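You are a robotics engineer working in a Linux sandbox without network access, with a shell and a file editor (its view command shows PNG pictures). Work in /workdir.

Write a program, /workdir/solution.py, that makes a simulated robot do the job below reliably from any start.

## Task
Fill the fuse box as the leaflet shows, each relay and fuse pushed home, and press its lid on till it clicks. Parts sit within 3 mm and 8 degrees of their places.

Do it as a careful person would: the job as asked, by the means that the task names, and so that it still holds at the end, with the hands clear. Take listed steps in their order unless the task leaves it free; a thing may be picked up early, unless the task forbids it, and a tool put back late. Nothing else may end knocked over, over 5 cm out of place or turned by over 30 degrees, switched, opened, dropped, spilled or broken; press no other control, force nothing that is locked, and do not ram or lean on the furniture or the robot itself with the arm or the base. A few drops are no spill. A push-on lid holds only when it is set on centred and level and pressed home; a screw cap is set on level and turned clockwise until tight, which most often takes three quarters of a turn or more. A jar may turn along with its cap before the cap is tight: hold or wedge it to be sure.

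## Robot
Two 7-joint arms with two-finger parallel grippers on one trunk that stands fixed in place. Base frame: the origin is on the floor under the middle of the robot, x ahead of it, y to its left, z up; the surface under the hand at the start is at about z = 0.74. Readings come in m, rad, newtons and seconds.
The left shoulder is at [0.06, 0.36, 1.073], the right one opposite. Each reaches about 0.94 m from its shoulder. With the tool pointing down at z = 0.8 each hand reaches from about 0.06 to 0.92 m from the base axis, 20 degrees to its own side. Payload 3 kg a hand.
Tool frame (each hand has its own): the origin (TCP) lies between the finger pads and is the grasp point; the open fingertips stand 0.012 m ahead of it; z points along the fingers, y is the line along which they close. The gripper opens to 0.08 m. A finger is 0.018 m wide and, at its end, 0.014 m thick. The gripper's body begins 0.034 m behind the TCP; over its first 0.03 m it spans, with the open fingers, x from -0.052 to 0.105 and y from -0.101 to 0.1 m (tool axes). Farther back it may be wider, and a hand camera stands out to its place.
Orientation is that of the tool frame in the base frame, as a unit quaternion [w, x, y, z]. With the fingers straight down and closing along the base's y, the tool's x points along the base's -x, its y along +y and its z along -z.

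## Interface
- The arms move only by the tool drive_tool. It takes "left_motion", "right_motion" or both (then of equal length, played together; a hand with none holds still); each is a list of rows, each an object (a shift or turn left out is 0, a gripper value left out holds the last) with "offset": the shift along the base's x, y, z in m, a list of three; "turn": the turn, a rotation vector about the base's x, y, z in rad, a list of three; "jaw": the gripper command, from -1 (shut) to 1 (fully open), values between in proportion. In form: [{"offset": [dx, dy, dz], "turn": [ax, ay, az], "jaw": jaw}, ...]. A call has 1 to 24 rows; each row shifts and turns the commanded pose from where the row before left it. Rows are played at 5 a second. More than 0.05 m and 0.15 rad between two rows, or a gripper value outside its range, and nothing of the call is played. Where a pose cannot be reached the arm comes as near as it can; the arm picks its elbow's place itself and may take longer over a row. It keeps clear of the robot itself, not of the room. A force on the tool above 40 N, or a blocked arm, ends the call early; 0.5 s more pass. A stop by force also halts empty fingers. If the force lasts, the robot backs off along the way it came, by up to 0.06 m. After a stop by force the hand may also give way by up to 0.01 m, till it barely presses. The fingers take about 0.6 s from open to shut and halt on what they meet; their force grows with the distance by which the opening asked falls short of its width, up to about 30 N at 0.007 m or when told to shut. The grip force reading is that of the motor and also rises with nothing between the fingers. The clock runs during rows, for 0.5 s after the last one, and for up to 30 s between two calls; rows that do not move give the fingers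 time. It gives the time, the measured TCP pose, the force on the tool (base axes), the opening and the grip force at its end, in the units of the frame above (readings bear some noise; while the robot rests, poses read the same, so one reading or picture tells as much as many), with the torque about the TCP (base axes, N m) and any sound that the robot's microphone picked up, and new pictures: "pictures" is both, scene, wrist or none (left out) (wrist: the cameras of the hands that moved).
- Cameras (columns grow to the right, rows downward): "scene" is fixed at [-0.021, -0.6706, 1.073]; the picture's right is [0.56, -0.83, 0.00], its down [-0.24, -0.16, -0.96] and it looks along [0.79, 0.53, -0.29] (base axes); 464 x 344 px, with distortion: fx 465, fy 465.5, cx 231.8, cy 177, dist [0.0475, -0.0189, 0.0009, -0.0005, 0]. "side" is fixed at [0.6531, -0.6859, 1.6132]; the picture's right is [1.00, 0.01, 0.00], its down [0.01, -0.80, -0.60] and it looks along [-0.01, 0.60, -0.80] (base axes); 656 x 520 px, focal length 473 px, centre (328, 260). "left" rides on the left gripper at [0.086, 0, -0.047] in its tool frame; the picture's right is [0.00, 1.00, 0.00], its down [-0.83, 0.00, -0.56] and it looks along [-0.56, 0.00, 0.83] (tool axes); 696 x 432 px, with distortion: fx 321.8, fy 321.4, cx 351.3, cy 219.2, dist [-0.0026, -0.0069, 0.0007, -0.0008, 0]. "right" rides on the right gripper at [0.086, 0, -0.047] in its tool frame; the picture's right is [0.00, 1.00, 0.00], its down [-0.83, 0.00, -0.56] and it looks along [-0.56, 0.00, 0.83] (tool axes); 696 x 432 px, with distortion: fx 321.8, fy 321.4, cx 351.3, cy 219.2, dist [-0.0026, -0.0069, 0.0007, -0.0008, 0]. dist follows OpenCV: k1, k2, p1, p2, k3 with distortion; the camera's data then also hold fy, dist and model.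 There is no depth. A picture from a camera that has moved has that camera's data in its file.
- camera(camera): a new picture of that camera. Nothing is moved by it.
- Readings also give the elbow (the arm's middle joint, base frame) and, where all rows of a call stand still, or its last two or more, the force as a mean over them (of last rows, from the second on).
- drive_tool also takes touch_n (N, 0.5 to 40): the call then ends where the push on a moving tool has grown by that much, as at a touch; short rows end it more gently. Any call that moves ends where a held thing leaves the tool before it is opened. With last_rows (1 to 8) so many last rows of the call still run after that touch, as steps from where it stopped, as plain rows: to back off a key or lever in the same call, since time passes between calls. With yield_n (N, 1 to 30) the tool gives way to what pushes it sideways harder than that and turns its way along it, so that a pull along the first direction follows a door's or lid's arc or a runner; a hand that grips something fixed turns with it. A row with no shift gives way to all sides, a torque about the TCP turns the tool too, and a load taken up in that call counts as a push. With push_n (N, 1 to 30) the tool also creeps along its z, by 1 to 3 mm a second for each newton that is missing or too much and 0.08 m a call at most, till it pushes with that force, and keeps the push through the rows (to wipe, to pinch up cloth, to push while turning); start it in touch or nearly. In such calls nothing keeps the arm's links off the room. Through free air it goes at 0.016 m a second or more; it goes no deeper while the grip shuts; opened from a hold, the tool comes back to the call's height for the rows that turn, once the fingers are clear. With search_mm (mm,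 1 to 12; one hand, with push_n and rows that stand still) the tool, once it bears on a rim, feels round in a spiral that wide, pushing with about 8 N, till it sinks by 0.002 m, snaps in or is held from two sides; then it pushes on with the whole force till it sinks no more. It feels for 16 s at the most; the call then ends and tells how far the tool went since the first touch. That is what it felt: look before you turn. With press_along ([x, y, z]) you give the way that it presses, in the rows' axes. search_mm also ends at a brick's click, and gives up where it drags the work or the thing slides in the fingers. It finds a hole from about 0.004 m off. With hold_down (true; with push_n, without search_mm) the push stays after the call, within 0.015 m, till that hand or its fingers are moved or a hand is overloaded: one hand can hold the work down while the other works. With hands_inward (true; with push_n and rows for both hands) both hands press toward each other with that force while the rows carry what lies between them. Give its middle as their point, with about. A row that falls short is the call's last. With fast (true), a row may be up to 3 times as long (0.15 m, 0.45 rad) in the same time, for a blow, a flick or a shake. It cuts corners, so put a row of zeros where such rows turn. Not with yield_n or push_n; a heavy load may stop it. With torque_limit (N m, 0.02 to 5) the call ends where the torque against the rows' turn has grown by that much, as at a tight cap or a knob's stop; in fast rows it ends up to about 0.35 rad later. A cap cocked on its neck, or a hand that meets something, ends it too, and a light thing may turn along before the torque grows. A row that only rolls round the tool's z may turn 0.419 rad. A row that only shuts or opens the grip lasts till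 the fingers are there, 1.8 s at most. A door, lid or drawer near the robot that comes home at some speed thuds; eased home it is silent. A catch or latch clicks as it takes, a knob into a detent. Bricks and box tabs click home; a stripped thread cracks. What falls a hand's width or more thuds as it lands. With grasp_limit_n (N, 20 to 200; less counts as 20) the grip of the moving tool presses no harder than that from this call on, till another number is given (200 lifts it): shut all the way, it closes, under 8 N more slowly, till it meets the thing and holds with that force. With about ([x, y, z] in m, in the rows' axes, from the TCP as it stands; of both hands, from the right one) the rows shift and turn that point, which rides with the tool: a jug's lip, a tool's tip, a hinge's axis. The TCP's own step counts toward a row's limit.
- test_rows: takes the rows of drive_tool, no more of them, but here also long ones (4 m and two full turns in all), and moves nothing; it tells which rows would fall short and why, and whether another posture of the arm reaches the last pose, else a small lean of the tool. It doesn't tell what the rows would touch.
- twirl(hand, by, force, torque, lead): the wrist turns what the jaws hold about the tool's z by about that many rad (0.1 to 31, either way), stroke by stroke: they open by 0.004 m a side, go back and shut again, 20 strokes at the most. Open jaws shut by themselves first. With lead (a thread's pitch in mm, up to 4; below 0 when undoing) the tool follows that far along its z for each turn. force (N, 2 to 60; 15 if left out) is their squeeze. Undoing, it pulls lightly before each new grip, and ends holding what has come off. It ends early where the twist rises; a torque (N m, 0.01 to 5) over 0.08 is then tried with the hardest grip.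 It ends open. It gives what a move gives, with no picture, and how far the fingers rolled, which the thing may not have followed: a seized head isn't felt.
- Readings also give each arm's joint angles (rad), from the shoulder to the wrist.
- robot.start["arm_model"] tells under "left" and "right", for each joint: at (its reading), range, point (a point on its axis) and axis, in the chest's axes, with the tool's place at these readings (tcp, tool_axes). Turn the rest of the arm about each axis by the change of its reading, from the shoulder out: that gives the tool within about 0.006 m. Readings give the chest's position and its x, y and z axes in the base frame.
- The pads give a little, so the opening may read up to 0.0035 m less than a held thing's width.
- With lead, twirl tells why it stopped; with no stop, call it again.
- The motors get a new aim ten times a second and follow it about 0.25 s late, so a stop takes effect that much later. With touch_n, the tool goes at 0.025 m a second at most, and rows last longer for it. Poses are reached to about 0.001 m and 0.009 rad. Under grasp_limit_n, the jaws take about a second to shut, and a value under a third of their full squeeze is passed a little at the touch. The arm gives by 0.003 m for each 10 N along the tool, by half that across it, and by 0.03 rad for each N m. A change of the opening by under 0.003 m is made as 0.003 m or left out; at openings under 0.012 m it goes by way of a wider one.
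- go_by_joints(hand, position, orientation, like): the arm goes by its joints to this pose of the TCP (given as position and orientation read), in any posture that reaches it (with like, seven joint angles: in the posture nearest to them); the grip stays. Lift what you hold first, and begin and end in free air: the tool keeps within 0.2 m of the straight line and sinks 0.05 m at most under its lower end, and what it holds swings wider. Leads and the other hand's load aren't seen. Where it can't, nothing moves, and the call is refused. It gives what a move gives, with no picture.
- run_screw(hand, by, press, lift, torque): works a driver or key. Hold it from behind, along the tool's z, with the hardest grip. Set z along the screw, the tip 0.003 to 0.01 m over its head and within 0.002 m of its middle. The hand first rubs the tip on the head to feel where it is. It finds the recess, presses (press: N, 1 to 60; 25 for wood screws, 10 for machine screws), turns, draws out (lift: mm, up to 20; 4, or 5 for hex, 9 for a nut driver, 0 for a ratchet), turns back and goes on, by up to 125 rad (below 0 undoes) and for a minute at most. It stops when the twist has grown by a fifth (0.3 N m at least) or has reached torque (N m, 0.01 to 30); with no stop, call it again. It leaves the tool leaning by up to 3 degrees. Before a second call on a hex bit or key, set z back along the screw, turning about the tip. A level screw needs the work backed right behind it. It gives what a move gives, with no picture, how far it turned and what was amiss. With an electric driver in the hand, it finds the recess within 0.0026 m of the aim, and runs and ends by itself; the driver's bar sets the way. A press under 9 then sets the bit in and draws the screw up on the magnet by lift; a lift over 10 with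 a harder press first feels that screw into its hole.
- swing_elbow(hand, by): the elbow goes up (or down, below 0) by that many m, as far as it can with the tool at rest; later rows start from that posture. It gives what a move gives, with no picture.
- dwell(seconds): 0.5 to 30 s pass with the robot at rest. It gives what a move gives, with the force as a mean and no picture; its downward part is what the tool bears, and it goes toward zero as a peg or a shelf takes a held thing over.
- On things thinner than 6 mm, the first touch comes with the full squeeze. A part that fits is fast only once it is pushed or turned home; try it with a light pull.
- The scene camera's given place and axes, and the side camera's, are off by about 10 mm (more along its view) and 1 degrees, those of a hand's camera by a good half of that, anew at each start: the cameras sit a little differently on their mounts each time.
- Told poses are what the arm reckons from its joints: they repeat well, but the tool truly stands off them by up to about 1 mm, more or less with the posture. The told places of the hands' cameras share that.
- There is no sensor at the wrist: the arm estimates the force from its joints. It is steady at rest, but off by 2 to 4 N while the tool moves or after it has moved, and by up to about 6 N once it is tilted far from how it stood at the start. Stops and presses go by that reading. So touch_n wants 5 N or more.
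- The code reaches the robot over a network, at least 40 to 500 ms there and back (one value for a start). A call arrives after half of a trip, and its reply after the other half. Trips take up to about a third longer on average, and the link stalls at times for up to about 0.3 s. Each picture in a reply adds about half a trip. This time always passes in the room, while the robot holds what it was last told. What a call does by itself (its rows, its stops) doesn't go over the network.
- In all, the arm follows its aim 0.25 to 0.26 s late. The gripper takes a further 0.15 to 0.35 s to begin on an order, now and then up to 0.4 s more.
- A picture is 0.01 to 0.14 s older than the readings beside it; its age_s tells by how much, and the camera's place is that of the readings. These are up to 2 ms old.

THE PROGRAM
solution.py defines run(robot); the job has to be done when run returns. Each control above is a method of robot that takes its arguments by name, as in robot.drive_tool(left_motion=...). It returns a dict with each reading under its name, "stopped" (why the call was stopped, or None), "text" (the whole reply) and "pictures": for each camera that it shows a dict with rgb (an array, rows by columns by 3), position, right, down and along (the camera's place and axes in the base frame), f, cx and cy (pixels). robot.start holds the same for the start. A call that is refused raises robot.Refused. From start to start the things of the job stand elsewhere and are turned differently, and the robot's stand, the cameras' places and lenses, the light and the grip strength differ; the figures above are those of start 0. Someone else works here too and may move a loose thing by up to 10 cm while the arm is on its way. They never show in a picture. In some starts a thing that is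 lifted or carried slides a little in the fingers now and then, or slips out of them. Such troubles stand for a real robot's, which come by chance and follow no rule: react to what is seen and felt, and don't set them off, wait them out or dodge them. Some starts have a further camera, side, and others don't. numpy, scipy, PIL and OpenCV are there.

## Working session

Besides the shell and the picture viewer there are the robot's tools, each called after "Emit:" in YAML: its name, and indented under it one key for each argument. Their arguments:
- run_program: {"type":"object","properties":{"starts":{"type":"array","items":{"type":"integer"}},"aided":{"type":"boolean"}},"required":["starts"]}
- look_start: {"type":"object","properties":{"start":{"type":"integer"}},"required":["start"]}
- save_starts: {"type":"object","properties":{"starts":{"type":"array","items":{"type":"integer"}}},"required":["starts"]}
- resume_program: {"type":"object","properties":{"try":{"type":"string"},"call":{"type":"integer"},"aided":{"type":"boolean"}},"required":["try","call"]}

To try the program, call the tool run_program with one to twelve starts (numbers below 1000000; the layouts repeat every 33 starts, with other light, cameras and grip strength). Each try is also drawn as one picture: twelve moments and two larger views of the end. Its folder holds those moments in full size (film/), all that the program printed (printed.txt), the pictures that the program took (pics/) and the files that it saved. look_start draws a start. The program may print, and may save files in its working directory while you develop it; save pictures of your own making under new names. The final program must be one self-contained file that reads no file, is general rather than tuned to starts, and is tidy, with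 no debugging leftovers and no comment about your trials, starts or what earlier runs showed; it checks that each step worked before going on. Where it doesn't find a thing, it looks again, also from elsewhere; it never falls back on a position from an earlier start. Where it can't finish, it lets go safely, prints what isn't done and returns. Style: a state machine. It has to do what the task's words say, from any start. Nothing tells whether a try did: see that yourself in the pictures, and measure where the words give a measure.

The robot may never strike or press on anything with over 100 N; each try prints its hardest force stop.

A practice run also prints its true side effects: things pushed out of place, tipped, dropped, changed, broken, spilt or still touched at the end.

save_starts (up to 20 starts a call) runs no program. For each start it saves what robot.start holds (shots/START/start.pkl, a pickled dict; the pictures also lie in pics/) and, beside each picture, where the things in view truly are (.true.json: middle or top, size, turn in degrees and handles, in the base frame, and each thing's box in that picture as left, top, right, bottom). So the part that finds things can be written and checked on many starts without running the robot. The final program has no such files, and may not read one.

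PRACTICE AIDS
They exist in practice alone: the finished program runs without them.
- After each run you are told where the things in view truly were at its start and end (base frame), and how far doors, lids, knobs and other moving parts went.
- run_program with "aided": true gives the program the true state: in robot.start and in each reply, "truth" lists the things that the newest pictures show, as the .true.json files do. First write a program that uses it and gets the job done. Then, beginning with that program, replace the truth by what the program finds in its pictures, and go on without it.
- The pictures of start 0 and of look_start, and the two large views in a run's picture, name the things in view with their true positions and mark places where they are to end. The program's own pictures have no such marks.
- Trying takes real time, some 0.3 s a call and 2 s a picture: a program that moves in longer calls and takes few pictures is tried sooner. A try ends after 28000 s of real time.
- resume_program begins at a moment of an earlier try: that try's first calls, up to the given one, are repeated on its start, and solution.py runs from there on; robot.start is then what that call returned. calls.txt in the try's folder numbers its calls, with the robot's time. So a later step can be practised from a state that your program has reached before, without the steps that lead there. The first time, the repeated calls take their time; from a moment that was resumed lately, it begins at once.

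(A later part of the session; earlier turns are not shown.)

```bash
cd /workdir && cat src/f_arms.py src/b_model.py
```

```text
# --------------------------------------------------------------- the arms

SHOULDER = {hand: vec(0.06, 0.36 * SIDE[hand], 1.073) for hand in HANDS}
FULL_OPENING = 0.08
EASY_POSTURE = [-0.4, -0.35, -0.2, 2.7, -0.1, 0.8, -0.9]


def arm_state(hand, pose):
    """Distance from shoulder to wrist, and the last joint's angle, at a tool pose."""
    away = pose.into(SHOULDER[hand]) + EZ * 0.207
    stretch = math.hypot(math.hypot(away[0], away[1]) - 0.088, away[2])
    roll = wrap(SIDE[hand] * math.atan2(away[1], away[0]) + 45 * DEG) - 45 * DEG
    return stretch, roll


def in_reach(hand, pose, slack=0.0):
    """Each millimetre of slack in the stretch also keeps the last joint 0.01 rad off its stops."""
    stretch, roll = arm_state(hand, pose)
    return 0.28 < stretch < 0.705 - slack and abs(roll + 46 * DEG) < 149 * DEG - 10 * slack


def lean_and_yaw(hand, pose):
    """A tool's axes as a lean from straight down and a yaw inside the wrist's range."""
    axis = np.cross(-EZ, pose.R[:, 2])
    lean = unit(axis) * math.atan2(np.linalg.norm(axis), -pose.R[2, 2])
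    yaw = Pose(R=rot(-lean) @ pose.R @ pointing_down().T).yaw
    away = pose.p - SHOULDER[hand]
    middle = math.atan2(away[1], away[0]) - SIDE[hand] * 45 * DEG
    return lean, middle + wrap(yaw - middle)


def glide(hand, start, end, step=0.045, turn=0.135):
    """Poses from start (left out) to end, never turning through the wrist's stop."""
    (lean0, yaw0), (lean1, yaw1) = lean_and_yaw(hand, start), lean_and_yaw(hand, end)
    if np.linalg.norm(rotvec_of(end.R @ start.R.T)) < 20 * DEG:
        yaw1 = yaw0 + wrap(yaw1 - yaw0)
    lean0, lean1 = rot(-EZ * yaw0) @ lean0, rot(-EZ * yaw1) @ lean1
    swing = math.hypot(np.linalg.norm(lean1 - lean0), yaw1 - yaw0) * 1.05
    count = max(1, math.ceil(max(np.linalg.norm(end.p - start.p) / step, swing / turn)))
    while True:
        poses = [Pose(start.p + (end.p - start.p) * t,
                      rot(EZ * (yaw0 + (yaw1 - yaw0) * t)) @ rot(lean0 + (lean1 - lean0) * t) @ pointing_down())
                 for t in np.arange(1, count + 1) / count]
        if all(np.linalg.norm(rotvec_of(b.R @ a.R.T)) < 0.148 for a, b in zip([start] + poses, poses)):
            return poses
        count += 1


class Interrupted(Exception):
    """A move through free air did not get to its end."""


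class FellShort(Interrupted):
    """The end of a move was out of reach."""


class Arms:
    """The robot's controls, in the frame that the calibrated cameras measure in."""

    def __init__(self, robot):
        self.robot, self.reading = robot, robot.start
        self.mounting = {hand: (TOLD_MOUNT, TOLD_MOUNT, np.zeros(3)) for hand in HANDS}
        self.bias = {hand: np.zeros(3) for hand in HANDS}
        self.ordered = {hand: self.told(hand) for hand in HANDS}
        self.clicks = 0

    def told(self, hand):
        w, x, y, z = self.reading[hand + "_orientation"]
        return Pose(self.reading[hand + "_position"], Rotation.from_quat([x, y, z, w]).as_matrix())

    def pose(self, hand):
        return self.told(hand).moved(self.bias[hand])

    def aim(self, hand):
        return self.ordered[hand].moved(self.bias[hand])

    def opening(self, hand):
        return self.reading[hand + "_gripper_width"]

    def force(self, hand):
        return np.array(self.reading[hand + "_force"], float)

    def look(self, hand):
        picture = self.robot.camera(camera=hand)["pictures"][hand]
        view = View(picture, hand, self.opening(hand)).place(*self.mounting[hand])
        self.bias[hand] = view.tool.p - self.told(hand).p
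        return view

    def play(self, motions, **options):
        self.reading = self.robot.drive_tool(**{hand + "_motion": rows for hand, rows in motions.items()}, **options)
        heard = str(self.reading.get("heard", ""))
        self.clicks += "snap" in heard or "click" in heard
        return self.reading["stopped"]

    def follow(self, paths, opening=None, step=0.045, **options):
        """Leads each hand through its list of poses. Returns why it stopped early, if it did."""
        motions = {}
        for hand, path in paths.items():
            stops = [self.aim(hand)] + path
            poses = stops[:1] + [pose for a, b in zip(stops, stops[1:]) for pose in glide(hand, a, b, step)]
            motions[hand] = [{"offset": (b.p - a.p).tolist(), "turn": rotvec_of(b.R @ a.R.T).tolist()}
                             for a, b in zip(poses, poses[1:])]
            if opening is not None:
                motions[hand][0]["jaw"] = jaw_command(opening)
        length = max(len(rows) for rows in motions.values())
        motions = {hand: rows + [{}] * (length - len(rows)) for hand, rows in motions.items()}
        stopped = None
        for first in range(0, length, 24):
            stopped = stopped or self.play({h: rows[first:first + 24] for h, rows in motions.items()}, **options)
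        for hand, path in paths.items():
            there = self.is_at(hand, path[-1]) and not stopped and "push_n" not in options
            self.ordered[hand] = path[-1].moved(-self.bias[hand]) if there else self.told(hand)
        return stopped

    def is_at(self, hand, pose):
        return np.linalg.norm(self.pose(hand).p - pose.p) < 25 * MM

    def go(self, hand, *path, **options):
        stopped = self.follow({hand: list(path)}, **options)
        if stopped:
            raise Interrupted(stopped)
        if not self.is_at(hand, path[-1]):
            raise FellShort

    def rise(self, hand, height, **options):
        self.go(hand, self.aim(hand).moved(EZ * height), **options)

    def settle(self, hand, goal, point=EZ * TIP):
        """Goes to a pose, and makes up for the arm's error till a point in the hand is where it belongs."""
        self.go(hand, goal, step=0.012)
        for _ in range(3):
            miss = goal.of(point) - self.pose(hand).of(point)
            if np.linalg.norm(miss * (1, 1, 0.4)) < 0.6 * MM:
                break
            self.go(hand, self.aim(hand).moved(miss))

    def feel(self, hand, shift, force):
        """Moves slowly by a shift, unless the tool meets something. Tells whether it did."""
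        return bool(self.follow({hand: [self.aim(hand).moved(shift)]}, step=3 * MM, touch_n=force))

    def feel_in(self, hand):
        """Feels round with the held part for the socket under it and pushes it in. Tells whether it snapped."""
        clicks = self.clicks
        self.play({hand: [{}] * 5}, push_n=30, search_mm=5, press_along=[0, 0, -1])
        self.ordered[hand] = self.told(hand)
        return self.clicks > clicks

    def push_down(self, hand, travel):
        """Pushes on step by step till there is a click, or a firm resistance. Tells whether it clicked."""
        clicks = self.clicks
        for _ in range(math.ceil(travel / (2.5 * MM))):
            stopped = self.follow({hand: [self.aim(hand).moved(-EZ * 2.5 * MM)]}, step=1.3 * MM)
            if stopped or self.clicks > clicks or self.force(hand)[2] > 32:
                break
        self.follow({hand: [self.pose(hand)]})
        return self.clicks > clicks

    def pull_free(self, hand, weight=0.0):
        """Draws a held thing up in small steps, and tells whether it came. One that is stuck
        is put back, since the box would come along with it."""
        start = self.aim(hand)
        for _ in range(5):
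            self.follow({hand: [self.aim(hand).moved(EZ * 3 * MM)]})
            if self.force(hand)[2] < -4.5 - weight:
                self.follow({hand: [start]})
                return False
        return True

    def joints(self, hand):
        return self.reading[hand + "_joint angles"]

    def unwind(self, hand, goal):
        """Goes to a pose by the joints, which brings the elbow back up. The way has to be free."""
        goal = goal.moved(-self.bias[hand])
        x, y, z, w = Rotation.from_matrix(goal.R).as_quat().tolist()
        try:
            self.reading = self.robot.go_by_joints(hand=hand, position=goal.p.tolist(), orientation=[w, x, y, z],
                                                   like=EASY_POSTURE)
        except self.robot.Refused as refusal:  #dev
            say('REFUSED', refusal)  #dev
        except self.robot.Refused:
            return
        self.ordered[hand] = self.told(hand)
        log('unwind', hand, self.reading[hand + "_joint angles"], (self.told(hand).p - goal.p) / MM, self.reading['stopped'])  #dev
        if self.reading["stopped"]:
            raise Interrupted(self.reading["stopped"])

    def set_opening(self, hand, opening):
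        self.play({hand: [{"jaw": jaw_command(opening)}]})
        return self.opening(hand)


def jaw_command(opening):
    return float(np.clip(2 * opening / FULL_OPENING - 1, -1, 1))


def aimed_at(target, axes, distance):
    """The tool pose with these axes whose camera has the target a little above its middle."""
    sight = TOLD_MOUNT.of(vec(0, -0.09, 1) * distance)
    return Pose(target - axes @ sight, axes)


def pulled_in(hand, pose):
    """The pose, brought toward the shoulder as far as the arm's reach demands."""
    while arm_state(hand, pose)[0] > 0.68:
        pose = pose.moved(unit((SHOULDER[hand] - pose.p) * (1, 1, 0)) * 0.01)
    return pose


# ------------------------------------------------- what the things look like

def shade(rgb):
    """Hue in degrees, saturation and brightness of balanced colours."""
    red, green, blue = rgb[..., 0], rgb[..., 1], rgb[..., 2]
    total = red + green + blue
    a, b = (red - green) / (total + 30), (red + green - 2 * blue) / (total + 30) / math.sqrt(3)
    return np.degrees(np.arctan2(b, a)), np.hypot(a, b), total / 3


# Hue, its tolerance, and the saturation and brightness from which on a colour counts.
HUES = {"blue": (-105, 25, 0.11, 0), "brown": (50, 16, 0.12, 0), "pink": (0, 28, 0.07, 0),
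        "green": (161, 13, 0.15, 0), "yellow": (88, 15, 0.16, 60), "red": (32, 11, 0.2, 0),
        "orange": (59, 13, 0.19, 55), "brass": (78, 24, 0.11, 0), "mat": (183, 20, 0.1, 0)}


def likeness(colour, shades):
    """How much, from 0 to 1, pixels look like a named colour. Glare pales a part, so less is asked of bright ones."""
    hue, saturation, light = shades
    if colour == "pale":
        return ramp(light, 95, 135) * ramp(saturation, 0.095, 0.055)
    if colour == "dull":
        return ramp(light, 215, 180) * ramp(saturation, 0.095, 0.055)
    if colour == "tin":
        return ramp(light, 40, 70) * ramp(saturation, 0.1, 0.055)
    if colour == "dark":
        return ramp(light, 65, 40)
    if colour == "smoke":
        return ramp(saturation, 0.115, 0.08)
    middle, tolerance, least, lit = HUES[colour]
    glare = 1 if colour in ("mat", "brass") else np.maximum(light / 125, 1)
    like = ramp(np.abs(wrap(hue - middle, 360)), 1.5 * tolerance, 0.6 * tolerance)
    like = like * ramp(saturation * glare, 0.7 * least, 1.3 * least) * ramp(light, 0.6 * lit - 1, 1.2 * lit)
    return like * ramp(light, 150, 115) * ramp(saturation, 0.5, 0.4) if colour == "brown" else like


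class Shape:
    """Cuboids with points along their edges, for finding a thing in pictures."""

    def __init__(self, blocks, spacing=4 * MM, bevel=0.25 * MM):
        self.blocks, rows = blocks, []
        for index, (centre, half) in enumerate(zip(blocks.centres, blocks.halves)):
            for along in range(3):
                count = int(np.clip(round(2 * half[along] / spacing), 0, 12))
                for one, two, k in itertools.product((-1, 1), (-1, 1), range(count)):
                    tangent, first, second = np.roll(np.eye(3), -along, 0) * vec(1, one, two)[:, None]
                    point = centre + (half - bevel) * (first + second + tangent * 0.9 * ((2 * k + 1) / count - 1))
                    rows.append((point, tangent, first, second, index, 2 * half[along] / count))
        self.points, self.tangents, self.first, self.second, self.owner, self.lengths = map(np.array, zip(*rows))


STANCES = {"x up": np.array([EZ, -EY, EX]).T, "y up": np.array([EY, EZ, EX]).T,
           "head up": np.eye(3), "head down": np.diag([1.0, -1.0, -1.0])}


def stance_of(pose):
    up = np.abs(pose.R[2]).argmax()
    return list(STANCES)[up + (up == 2 and pose.R[2, 2] < 0)]


@dataclass(frozen=True)
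class Kind:
    """A kind of part. Its frame lies where housing and contacts meet, z points to
    its head, and x runs from the front of the box to the back once it is seated."""
    name: str
    body: tuple        # size of the housing in mm
    contacts: tuple    # (x, y, size x, size y) of each blade or plug in mm
    contact_mm: float
    metal: str         # colour of the contacts; empty for a plug of the housing's colour
    outline: tuple     # size of the white outline round its socket in mm
    giver_mm: float    # place along z of the fingers that pick it up
    taker_mm: float    # place along z of the fingers that take it over
    stances: tuple     # the ways it mostly lies

    @cached_property
    def size(self):
        return vec(*self.body) * MM

    @cached_property
    def middle(self):
        return EZ * self.size[2] / 2

    @cached_property
    def shape(self):
        x, y, z = self.body
        return Shape(Blocks.from_mm((-x / 2, x / 2, -y / 2, y / 2, 0, z), *(
            (u - du / 2, u + du / 2, v - dv / 2, v + dv / 2, -self.contact_mm, 0) for u, v, du, dv in self.contacts)))

    @cached_property
    def bulk(self):
        """The housing, and one cuboid round all the contacts."""
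        corners = self.shape.blocks[1:].corners().reshape(-1, 3) / MM
        return self.shape.blocks[:1] + Blocks.from_mm(np.c_[corners.min(0), corners.max(0)].ravel())

    def resting(self, stance):
        """Its pose on a level surface, with the middle of the housing above the origin."""
        pose = Pose(R=STANCES[stance])
        pose = pose.moved(-pose.of(self.middle))
        return pose.moved(-EZ * pose.of(self.bulk.corners())[..., 2].min())

    def equals(self, pose):
        """The poses that look the same as a given one."""
        count = 4 if self.body[0] == self.body[1] else 2
        return [pose @ flat_pose(0, 0, 0, 2 * math.pi * k / count) for k in range(count)]

    def colours(self, colour):
        """What to look for on the housing and on each contact."""
        colour = colour if colour in HUES else "dull"
        return [colour] + [self.metal or colour] * len(self.contacts)


SQUARE = Kind("square relay", (28, 28, 25),
              ((8.6, 0, 1.4, 6.3), (-8.6, 0, 1.4, 6.3), (0, 8.6, 6.3, 1.4), (0, -8.6, 6.3, 1.4)),
              12, "brass", (30.1, 30.1), 3.0, 24.0, ("x up",))
NARROW = Kind("narrow relay", (23, 15.5, 25), ((7, 0, 1.4, 6.3), (0, 0, 1.4, 6.3), (-7, 0, 1.4, 6.3)),
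              12, "brass", (25.1, 17.6), 0.5, 25.5, ("y up", "x up"))
CARTRIDGE = Kind("cartridge fuse", (12, 14, 19), ((0, 0, 9.6, 11.6),),
                 8, "", (11.5, 13.5), -2.5, 21.5, ("x up", "y up"))
MAXI = Kind("maxi fuse", (9, 29, 21.5), ((0, 8, 1.2, 8), (0, -8, 1.2, 8)),
            12.5, "tin", (11.1, 31.1), 0.5, 21.5, ("x up",))
KINDS = (SQUARE, NARROW, CARTRIDGE, MAXI)


@dataclass(frozen=True)
class Socket:
    kind: Kind
    colour: str
    x_mm: float
    y_mm: float

    @property
    def place(self):
        return Pose((self.x_mm * MM, self.y_mm * MM, 0))

    def __str__(self):
        return f"{self.colour} {self.kind.name} (socket at {self.x_mm:g}, {self.y_mm:g} mm)"


# Steps 2 to 5 of the leaflet, each from left to right, in the frame of the box's deck.
LEAFLET_STEPS = (
    [Socket(SQUARE, c, 44, y) for c, y in zip(("black", "grey", "black", "grey"), (81, 27, -27, -81))],
    [Socket(NARROW, c, 0, y) for c, y in zip(("blue", "brown", "blue"), (95, 66, 37))],
    [Socket(CARTRIDGE, c, 0, y)
     for c, y in zip(("pink", "green", "yellow", "pink", "green"), (4, -21, -46, -71, -96))],
    [Socket(MAXI, c, -44, y)
     for c, y in zip(("red", "yellow", "green", "blue", "green", "orange"), (90, 54, 18, -18, -54, -90))],
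)
SOCKETS = [socket for step in LEAFLET_STEPS for socket in step]
DECK_HEIGHT = 50 * MM


def both_sides(*bounds):
    return Blocks.from_mm(*bounds, *((x0, x1, -y1, -y0, z0, z1) for x0, x1, y0, y1, z0, z1 in bounds))


# The bench, in a frame that lies on the mat under the middle of the box.
BOX = Blocks.from_mm((-73, 73, -118, 118, 6, 38), (-68, 68, -113, 113, 38, 50))
PLATES = Blocks.from_mm((-91, 91, -140, 140, 0, 7)) + both_sides((-52, 72, 163, 346, 0, 3.5))
HOLDERS = both_sides((-52, 72, 174, 335, 0, 19))
CORNERS = both_sides((46, 85, 118, 129, 0, 20), (-85, -46, 118, 129, 0, 20),
                     (73, 85, 90, 129, 0, 20), (-85, -73, 90, 129, 0, 20))
BOLTS = both_sides(*((x - 3, x + 3, y - 3, y + 3, 0, z) for x, y, z in
                     ((20, 131, 10), (-20, 131, 10), (60, 168, 7), (-41, 168, 7), (60, 341, 7), (-41, 341, 7))))
BINS = Blocks.from_mm((-32, 165, 486, 640, 0, 110), (-32, 440, -650, -490, 0, 110), (468, 560, -800, 800, 0, 90))
MAT = Blocks.from_mm((-350, 470, -680, 680, -40, 0))

# The leaflet from the middle of its lower edge, and the lid from the middle of its rim.
LEAFLET = (Blocks.from_mm((0, 20, -212, 212, 0, 310)).at(Pose(R=rot(EY * 21 * DEG)))
           + Blocks.from_mm((0, 190, -212, 212, 0, 4), (70, 120, -100, 100, 0, 150)))
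LID = Shape(Blocks.from_mm((-73, 73, -118, 118, 0, 43.5), (-5, 5, -35, 35, 43.5, 60.5)), 8 * MM)
HANDLE = Shape(LID.blocks[1:])
LID_TOP, HANDLE_TOP, LID_SEAT = 43.5 * MM, 60.5 * MM, 40.8 * MM
LID_WEIGHT = 3.0

# The camera as the data sheet places it in the tool frame.
TOLD_MOUNT = Pose((0.086, 0, -0.047), rot(-EY * 34.3 * DEG) @ rot(EZ * 90 * DEG))
TIP = 12 * MM
PAD_GIVE = 0.9 * MM
PALM = Blocks.from_mm((-18, 18, -102, 102, -60, -35), (-30, 30, -104, 104, -110, -60), (-53, -28, -17, 17, -90, -46),
                      (20, 80, -12, 12, -100, -55), (73, 113, -16, 16, -90, -43), (-50, 50, -50, 50, -270, -110))


def fingers(inner, outer=None):
    """The room that the fingers take at one opening, or on their way between two."""
    near, far = inner / MM / 2, (outer or inner) / MM / 2
    return both_sides((-9, 9, near, far + 14.5, 3, 12), (-9.5, 9.5, near, far + 17.5, -7, 3),
                      (-10.5, 10.5, near + 5, far + 23, -17, -7), (-10.5, 10.5, near, far + 27, -35, -17))
```

```bash
cd /workdir && cat src/g_plan.py; sed -n 328,345p src/h_job.py
```

```text
# ---------------------------------------------------------------- planning

class Scene:
    """What is known to stand on the bench."""

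    def __init__(self, deck):
        self.deck, self.leaflet, self.lid = deck, None, None
        self.loose, self.seated = [], {}

    @property
    def bench(self):
        return self.deck @ Pose(-EZ * DECK_HEIGHT)

    @property
    def floor(self):
        return self.deck.p[2] - DECK_HEIGHT

    def screen(self, lid=True):
        """The large things, behind which a part may be hidden."""
        blocks = (BOX + HOLDERS + CORNERS + BINS).at(self.bench)
        if self.leaflet:
            blocks += LEAFLET.at(self.leaflet)
        if self.lid and lid:
            blocks += LID.blocks.at(self.lid).grown(4 * MM)
        return Blocks.join([blocks] + [part.bulk for part in self.seated.values()])

    def in_time_seated(self, kind):
        """What will stand on the deck by the end of the leaflet's step for a kind of part."""
        return Blocks.join(socket.kind.bulk.at(self.deck @ socket.place) for socket in SOCKETS
                           if KINDS.index(socket.kind) <= KINDS.index(kind))

    def on_deck(self, part):
        return part.middle[2] > self.deck.p[2]

    def lid_on_seat(self):
        lid = self.bench.inv() @ self.lid
        return np.all(np.abs(lid.p - EZ * LID_SEAT) < 3 * MM) and abs(wrap(lid.yaw, math.pi)) < 2 * DEG

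    def parts_but(self, part):
        return Blocks.join(other.bulk for other in self.loose if other is not part)

    def obstacles(self, but=None, lid=True):
        blocks = self.screen(lid) + (MAT + PLATES + BOLTS).at(self.bench) + self.parts_but(but)
        return blocks + LEAFLET.at(self.leaflet).grown(8 * MM) if self.leaflet else blocks


@dataclass
class Grasp:
    hand: str
    pose: Pose       # of the tool
    width: float     # of the thing between the fingers
    opening: float   # of the fingers on their way in
    direct: bool     # whether the other hand can take the part over from it
    cost: float
    end: Pose = None  # of the tool, once a thing is dragged clear or the lid is on


def upright(obstacles):
    """The obstacles without the mat."""
    return obstacles[obstacles.halves.max(1) < MAT.halves.max()]


def clearance(pose, obstacles, inner, outer=None):
    """The least gap between a hand and the obstacles; the palm is to keep a little farther off."""
    return (fingers(inner, outer) + PALM.grown(2.5 * MM)).at(pose).gaps(obstacles).min()


def reaches(hand, pose, rise=0.06, slack=0.0):
    return pose.p[1] * SIDE[hand] > -0.26 and all(in_reach(hand, pose.moved(EZ * up), slack) for up in (0, rise))


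def tool_axes(closing, ahead):
    closing = unit(closing)
    ahead = unit(ahead - closing * (ahead @ closing))
    return np.array([np.cross(closing, ahead), closing, ahead]).T


def direct_poses(kind, pose):
    """Grasps from above, by the sides of the housing's foot, with the camera over the contacts."""
    up = np.abs(pose.R[2]).argmax()
    if up == 2 or abs(pose.R[2, up]) < math.cos(12 * DEG):
        return
    top = pose.R[:, up] * np.sign(pose.R[2, up])
    axes = tool_axes(np.cross(top, pose.R[:, 2]), -top)
    deepest = min(kind.size[up] - 2.2 * MM, 21 * MM)
    for less in vec(0, 1, 2) * MM:
        place = pose.of(EZ * kind.giver_mm * MM) + top * (kind.size[up] / 2 - deepest + less + TIP)
        yield less / MM, Pose(place, axes), kind.size[1 - up], 0.0


def other_poses(kind, pose, dearest):
    """All sorts of grasps of a part, each as (cost, tool pose, width, further room it needs)."""
    size, up = kind.size, np.abs(pose.R[2]).argmax()
    top = pose.R[:, up] * np.sign(pose.R[2, up])
    for across in (axis for axis in range(3) if axis != up):
        along, middle = 3 - up - across, pose.of(kind.middle)
        width, least_bite, handicap = size[across], min(7 * MM, size[up] - 4 * MM), 0
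        if across == 2:
            middle = middle - pose.R[:, 2] * kind.contact_mm * MM / 2
            width, least_bite, handicap = width + kind.contact_mm * MM, size[up] / 2 + 1.5 * MM, 4
        deepest = min(size[up] - 2.2 * MM, 21 * MM)
        bites = np.linspace(deepest, least_bite, 1 + math.ceil(max(deepest - least_bite, 0) / (2.5 * MM)))
        for sign, pitch, skew, roll, slide in itertools.product(
                (1, -1), (0, 15, -15, -30, -42, -52), range(-44, 45, 11), (0, 12, -12), (0, 0.25, -0.25)):
            cost = handicap + abs(pitch) / 12 + abs(skew) / 5 + abs(roll) / 2.5 + abs(slide) * 10
            if skew and roll or abs(skew) > 15 and slide or cost > dearest:
                continue
            axes = rot(top * skew * DEG) @ tool_axes(sign * pose.R[:, across], -top)
            axes = axes @ rot(EY * -pitch * DEG) @ rot(EX * roll * DEG)
            sunk = TIP * math.cos(pitch * DEG) + 9 * MM * abs(math.sin(pitch * DEG))
            sunk -= width / 2 * abs(math.sin(roll * DEG))
            room = (width * (1 / math.cos(skew * DEG) - 1) + size[up] * abs(math.sin(roll * DEG))
                    + min(size[along], 19 * MM) * abs(math.tan(skew * DEG)))
            for bite in bites:
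                place = middle + pose.R[:, along] * slide * size[along] + top * (size[up] / 2 - bite + sunk)
                yield cost + 4 * (deepest - bite) / deepest, Pose(place, axes), width, room


def cheapest_grasp(poses, hands, obstacles, direct):
    """The best of the grasps that a hand reaches without touching anything else, or None."""
    best = None
    for cost, pose, width, room in sorted(poses, key=lambda item: item[0]):
        if best and cost >= best.cost:
            break
        able = [hand for hand in hands if reaches(hand, pose)]
        for margin in vec(6, 4, 2.5) * MM if able else ():
            opening = min(width + room + 2 * margin, FULL_OPENING)
            gap = clearance(pose, obstacles, width, opening)
            if gap > 1 * MM and opening > width + room + 4 * MM:
                hand = min(able, key=lambda h: arm_state(h, pose)[0])
                total = cost + (6 - margin / MM) * 0.7 + 2 * max(2 - gap / MM, 0)
                if best is None or total < best.cost:
                    best = Grasp(hand, pose, width, opening, direct, total)
                break
    return best


def inserting_axes(hand, deck):
    """The fingers close from front to back, and the camera stands on the hand's own side."""
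    return pointing_down(deck.yaw - SIDE[hand] * 90 * DEG)


def givers_for(socket, deck):
    """The hands whose fellow reaches a socket."""
    place = deck.of(socket.place.p + EZ * 22 * MM)
    return [OTHER[hand] for hand in HANDS if reaches(hand, Pose(place, inserting_axes(hand, deck)), 0.07)]


def plan_pick(part, givers, obstacles, dearest):
    """A grasp from which the part can be handed over, else one by which it can be moved, else None."""
    kind, near = part.kind, obstacles[obstacles.distances(part.middle) < 0.3]
    return (cheapest_grasp(direct_poses(kind, part.pose), givers, near, True)
            or cheapest_grasp(other_poses(kind, part.pose, dearest), HANDS, near, False))


def hand_blocks(pose, opening, load):
    return Blocks.join([fingers(opening), PALM, load]).at(pose)


def plan_route(hand, start, goal, opening, load, obstacles, deck):
    """Poses from one place in free air to another: straight if that is clear, else higher, else by the front."""
    best = (-np.inf, None)
    ends = min(hand_blocks(pose, opening, load).gaps(obstacles).min() for pose in (start, goal))
    for by_front, lift in itertools.product((False, True), (None, 0.0, 0.05, 0.12)):
        level = max(start.p[2], goal.p[2]) + (lift or 0)
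        first, last = (Pose((*pose.p[:2], level), pose.R) for pose in (start, goal))
        front = vec(max(deck.p[0] - 0.12, 0.5), np.clip((start.p[1] + goal.p[1]) / 2, -0.35, 0.35), level)
        path = [first, *([Pose(front, start.R), Pose(front, goal.R)] if by_front else []), last, goal]
        path = [goal] if lift is None else path
        path = [b for a, b in zip([start] + path, path)
                if np.linalg.norm(b.p - a.p) > 0.1 * MM or not np.allclose(a.R, b.R, atol=1e-3)] or [goal]
        poses = [pose for a, b in zip([start] + path, path) for pose in glide(hand, a, b, 0.025)]
        gap = Blocks.join(hand_blocks(pose, opening, load) for pose in poses).gaps(obstacles).min()
        gap -= 3 * max(max(arm_state(hand, pose)[0] for pose in poses) - 0.708, 0)
        if gap >= min(20 * MM, ends - 1 * MM):
            return path
        best = max(best, (gap, path), key=lambda item: item[0])
    return best[1]


def plan_put_down(hand, tool, part, held, opening, givers, scene):
    """A tool pose that lays a held part on a free spot from which a giver can take it directly.
    A part that is held upright is leant over, so that it tips onto its side."""
    kind, standing = part.kind, upright(scene.obstacles(part))
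    axes = laid_on(0, kind, tool @ held).R
    grip = Pose(R=pointing_down(0, -55 * DEG) if abs(axes[2, 2]) > 0.5 else axes @ held.R.T)
    lowest = min(kind.bulk.at(grip @ held).corners()[..., 2].min(),
                 hand_blocks(grip, opening, NO_BLOCKS).corners()[..., 2].min() - 1 * MM)
    options, yaw = [], lean_and_yaw(hand, tool)[1]
    for x, y, turn in itertools.product(np.arange(-0.27, -0.13, 0.025), np.arange(-0.3, 0.31, 0.03), range(0, 360, 20)):
        pose = flat_pose(scene.deck.p[0] + x, y, scene.floor - lowest, turn * DEG) @ grip
        if reaches(hand, pose):
            cost = np.linalg.norm(pose.p - tool.p) + 0.04 * abs(lean_and_yaw(hand, pose)[1] - yaw) + 1.5 * abs(x + 0.2)
            options.append((cost + (not well_placed(hand, pose)), pose))
    options = [pose for _, pose in sorted(options, key=lambda item: item[0])]
    for room, pose in itertools.product((30 * MM, 15 * MM, 5 * MM), options):
        laid = laid_on(scene.floor, kind, pose @ held)
        if standing.distances(laid.of(kind.middle)).min() < room + 20 * MM:
            continue
        picks = [pick for _, pick, _, _ in direct_poses(kind, laid)][:1]
        if (all(any(reaches(giver, pick) and well_placed(giver, pick) for giver in givers)
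                and clearance(pick, standing, 0.045) > room / 3 for pick in picks)
                and clearance(pose, standing, opening) > room / 3):
            return pose
    return max(options, key=lambda pose: clearance(pose, standing, opening))


def well_placed(hand, pose):
    """Whether the wrist is well away from its stops and from the trunk."""
    stretch, roll = arm_state(hand, pose)
    return 0.3 < stretch < 0.68 and -165 * DEG < roll < 70 * DEG and pose.of(-EZ * 0.2)[0] > 0.28


def plan_handover(giver, kind, held, deck):
    """Poses of the giver and the taker, and the part's pose in the taker's hand; None if they would touch."""
    taker, side = OTHER[giver], SIDE[giver]
    place = vec(max(deck.p[0] - 0.16, 0.46), 0.05 * side, deck.p[2] + 0.06)
    offer = Pose(place, rot(-EX * side * 45 * DEG) @ pointing_down(-side * 90 * DEG))
    giving = (fingers(width_between_pads(kind, held)) + PALM).at(offer)
    options = []
    for higher, choice in itertools.product((0, 1.5, 3, 4.5), kind.equals(held)):
        grip = Pose(EZ * (kind.taker_mm + higher) * MM, tool_axes(EX, -EZ))
        take = offer @ choice @ grip
        gap = (fingers(kind.size[0], kind.size[0] + 8 * MM) + PALM).at(take).gaps(giving).min()
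        if gap > 0.5 * MM and well_placed(taker, take) and take.R[2, 2] < -0.4:
            cost = higher + 2 * abs(choice.R[1, 0]) + abs(arm_state(taker, take)[1] + 30 * DEG)
            options.append((cost, (offer, take, grip.inv())))
    return min(options, key=lambda item: item[0])[1] if options else None


def presses(spot, obstacles):
    """Ways to rest the shut fingertips, or one tip of the open hand, on a spot; the plainest first."""
    choices = itertools.product((0, 1, -1), range(-54, 37, 9), (0, 10, -10, 20, -20), range(0, 360, 10))
    for cost, finger, pitch, roll, yaw in sorted((3 * abs(c[0]) + abs(c[1]) / 12 + abs(c[2]) / 5, *c) for c in choices):
        axes, opening = pointing_down(yaw * DEG, pitch * DEG) @ rot(EX * roll * DEG), FULL_OPENING * abs(finger)
        aside = finger * (opening / 2 + 7 * MM) + np.sign(roll) * (7 if finger else 14) * MM
        pose = Pose(spot - axes @ vec(9 * MM * np.sign(pitch), aside, TIP), axes)
        able = [hand for hand in HANDS if reaches(hand, pose, slack=0.005)]
        if able and clearance(pose, obstacles, opening) > 1.5 * MM:
            yield from (Grasp(hand, pose, 0, opening, False, 20 + cost) for hand in able)


def plan_drag(blocks, moves, obstacles, eased):
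    """How a fingertip, pressed on a thing, draws it to where it can be grasped; or None.
    The moves are (spot, shift, turn), the best first; eased tells whether a motion is of use."""
    standing, ways = upright(obstacles), {}
    now = min(blocks.gaps(standing).min(), 2 * MM)
    for rub, (spot, shift, turn) in itertools.product((1 * MM, 5 * MM), moves):
        steps = [flat_pose(*spot + shift * t, turn * t) @ Pose(-spot) for t in np.linspace(1, 0, 8, endpoint=False)]
        if any(blocks.at(step).gaps(standing).min() < now - rub for step in steps) or not eased(steps[0]):
            continue
        if tuple(spot) not in ways:
            ways[tuple(spot)] = list(itertools.islice(presses(spot, obstacles + blocks.at(Pose(-EZ * 4 * MM))), 150))
        for way in ways[tuple(spot)]:
            flat = way.opening == 0 and way.pose.R[2, 2] < -0.98
            poses = (step @ way.pose for step in steps)
            if (flat or not turn) and all(reaches(way.hand, pose, slack=0.005)
                                          and clearance(pose, obstacles, way.opening) > 1.5 * MM for pose in poses):
                return replace(way, end=steps[0] @ way.pose)
    return None


def plan_part_drag(part, obstacles, floor):
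    kind, near = part.kind, obstacles[obstacles.distances(part.middle) < 0.5]
    roomy = near.grown(vec(3, 3, 0) * MM)
    up = np.abs(part.pose.R[2]).argmax()
    spot = part.middle + part.pose.R[:, up] * np.sign(part.pose.R[2, up]) * kind.size[up] / 2
    moves = [(spot, rot(EZ * heading * DEG)[:, 0] * far, turn * DEG) for far, turn, heading in itertools.product(
        (0.02, 0.04, 0.065, 0.095, 0.13, 0.18), (0, 40, -40), range(0, 360, 15)) if heading % 30 == 0 or not turn]

    def eased(motion):
        moved = replace(part, pose=laid_on(floor, kind, motion @ part.pose))
        return moved.bulk.gaps(upright(near)).min() > 6 * MM and plan_pick(moved, HANDS, roomy, dearest=5)

    def way_home(move):
        return min(np.linalg.norm(spot + move[1] - SHOULDER[hand]) for hand in HANDS)

    onward = sorted((move for move in moves if not move[2] and np.linalg.norm(move[1]) < 0.1), key=way_home)
    return plan_drag(part.bulk, moves, near, eased) or plan_drag(part.bulk, onward, near, lambda motion: True)


def handle_grips():
    """Grasps of the lid's handle in the lid's frame, the plainest first. Leaning the hand, taking the
    handle near one end, or taking it by its two ends are all ways to reach farther."""
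    choices = [(abs(pitch) + abs(aside) + 45 * (turn % 180 == 0), turn, pitch, aside) for turn, pitch, aside
               in itertools.product(range(0, 360, 90), range(-36, 25, 4), (0, 12, -12, 23, -23))
               if turn % 180 or not aside]
    for _, turn, pitch, aside in sorted(choices):
        sunk = TIP * math.cos(pitch * DEG) + 9 * MM * abs(math.sin(pitch * DEG))
        yield Pose((0, aside * MM, LID_TOP + 3 * MM + sunk), pointing_down(turn * DEG, pitch * DEG))


HANDLE_GRIPS = list(handle_grips())


def plan_lid_grasp(lid, scene, slack):
    """A grasp of the lid's handle, which ends at the tool pose that seats the lid on the box; or None."""
    obstacles = scene.obstacles(lid=False)
    for grip, hand in itertools.product(HANDLE_GRIPS, HANDS):
        take, width = lid @ grip, 2 * np.abs(grip.R[:, 1]) @ LID.blocks.halves[1]
        opening = min(width + 20 * MM, FULL_OPENING)
        if (reaches(hand, take, 0.1, slack)
                and clearance(take, obstacles + LID.blocks[:1].at(lid), width, opening) > 2 * MM):
            for give in (scene.bench @ flat_pose(0, 0, LID_SEAT, turn) @ grip for turn in (0, math.pi)):
                if reaches(hand, give, 0.07, slack) and clearance(give, obstacles, width, opening) > 5 * MM:
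                    return Grasp(hand, take, width, opening, True, 0, give)
    return None


def plan_lid_drag(scene, eased, toward):
    """A drag of the lid, from near its edge and straight away from its middle, to the pose nearest to a point
    that eased accepts. The lid lags behind the fingertip, so a little less of the way has to do as well."""
    lid, moves = scene.lid, []
    for far, heading in itertools.product(np.arange(0.03, 0.15, 0.01), range(0, 360, 15)):
        way = rot(EZ * heading * DEG)[:, 0]
        inset = np.min((LID.blocks.halves[0, :2] - 22 * MM) / np.maximum(np.abs(way[:2]), 1e-6))
        moves.append((lid.of(way * inset + EZ * LID_TOP), lid.R @ way * far, 0))
    moves.sort(key=lambda move: np.linalg.norm(lid.p + move[1] - toward))
    return plan_drag(LID.blocks.at(lid), moves, scene.obstacles(lid=False),
                     lambda motion: eased((motion @ lid).moved(-unit(motion.p) * 12 * MM)) and eased(motion @ lid))


def plan_lid_fetch(scene):
    """A grasp of the lid well within reach, else a drag toward the robot, else any grasp; or None."""
    shoulder = min(SHOULDER.values(), key=lambda point: np.linalg.norm(scene.lid.p - point))
    nearer = np.linalg.norm(scene.lid.p - shoulder) - 0.02
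    return (plan_lid_grasp(scene.lid, scene, 0.02)
            or plan_lid_drag(scene, lambda lid: np.linalg.norm(lid.p - shoulder) < nearer, shoulder)
            or plan_lid_grasp(scene.lid, scene, 0.0)
            or plan_lid_drag(scene, lambda lid: plan_lid_grasp(lid, scene, 0.005), scene.lid.p))
            self.scene.loose.remove(self.part)
        self.lost_at, self.holder = vec(*place[:2], self.scene.floor + 0.01), None
        return State.SEARCH

    def approach(self):
        """Stands the hand over the part and makes sure of it with a close look."""
        scene, part = self.scene, self.part
        for _ in range(2):
            planned = self.grasp
            self.send(planned.hand, planned.pose.moved(EZ * HOVER), planned.opening)
            seen = find_again(part, self.arms.look(planned.hand), scene.bench, scene.screen() + scene.parts_but(part))
            keep('near', self, (seen or part).pose)  #dev
            if seen is None and not part.just_found:
                say('UNSEEN', NCALL[0])  #dev
                return self.lose_part(part.middle)
            if seen is None:
                break
            log('seen %.2f' % seen.score, (seen.middle - part.middle) / MM, rotvec_of(seen.pose.R @ part.pose.R.T) / DEG, seen.middle)  #dev
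```

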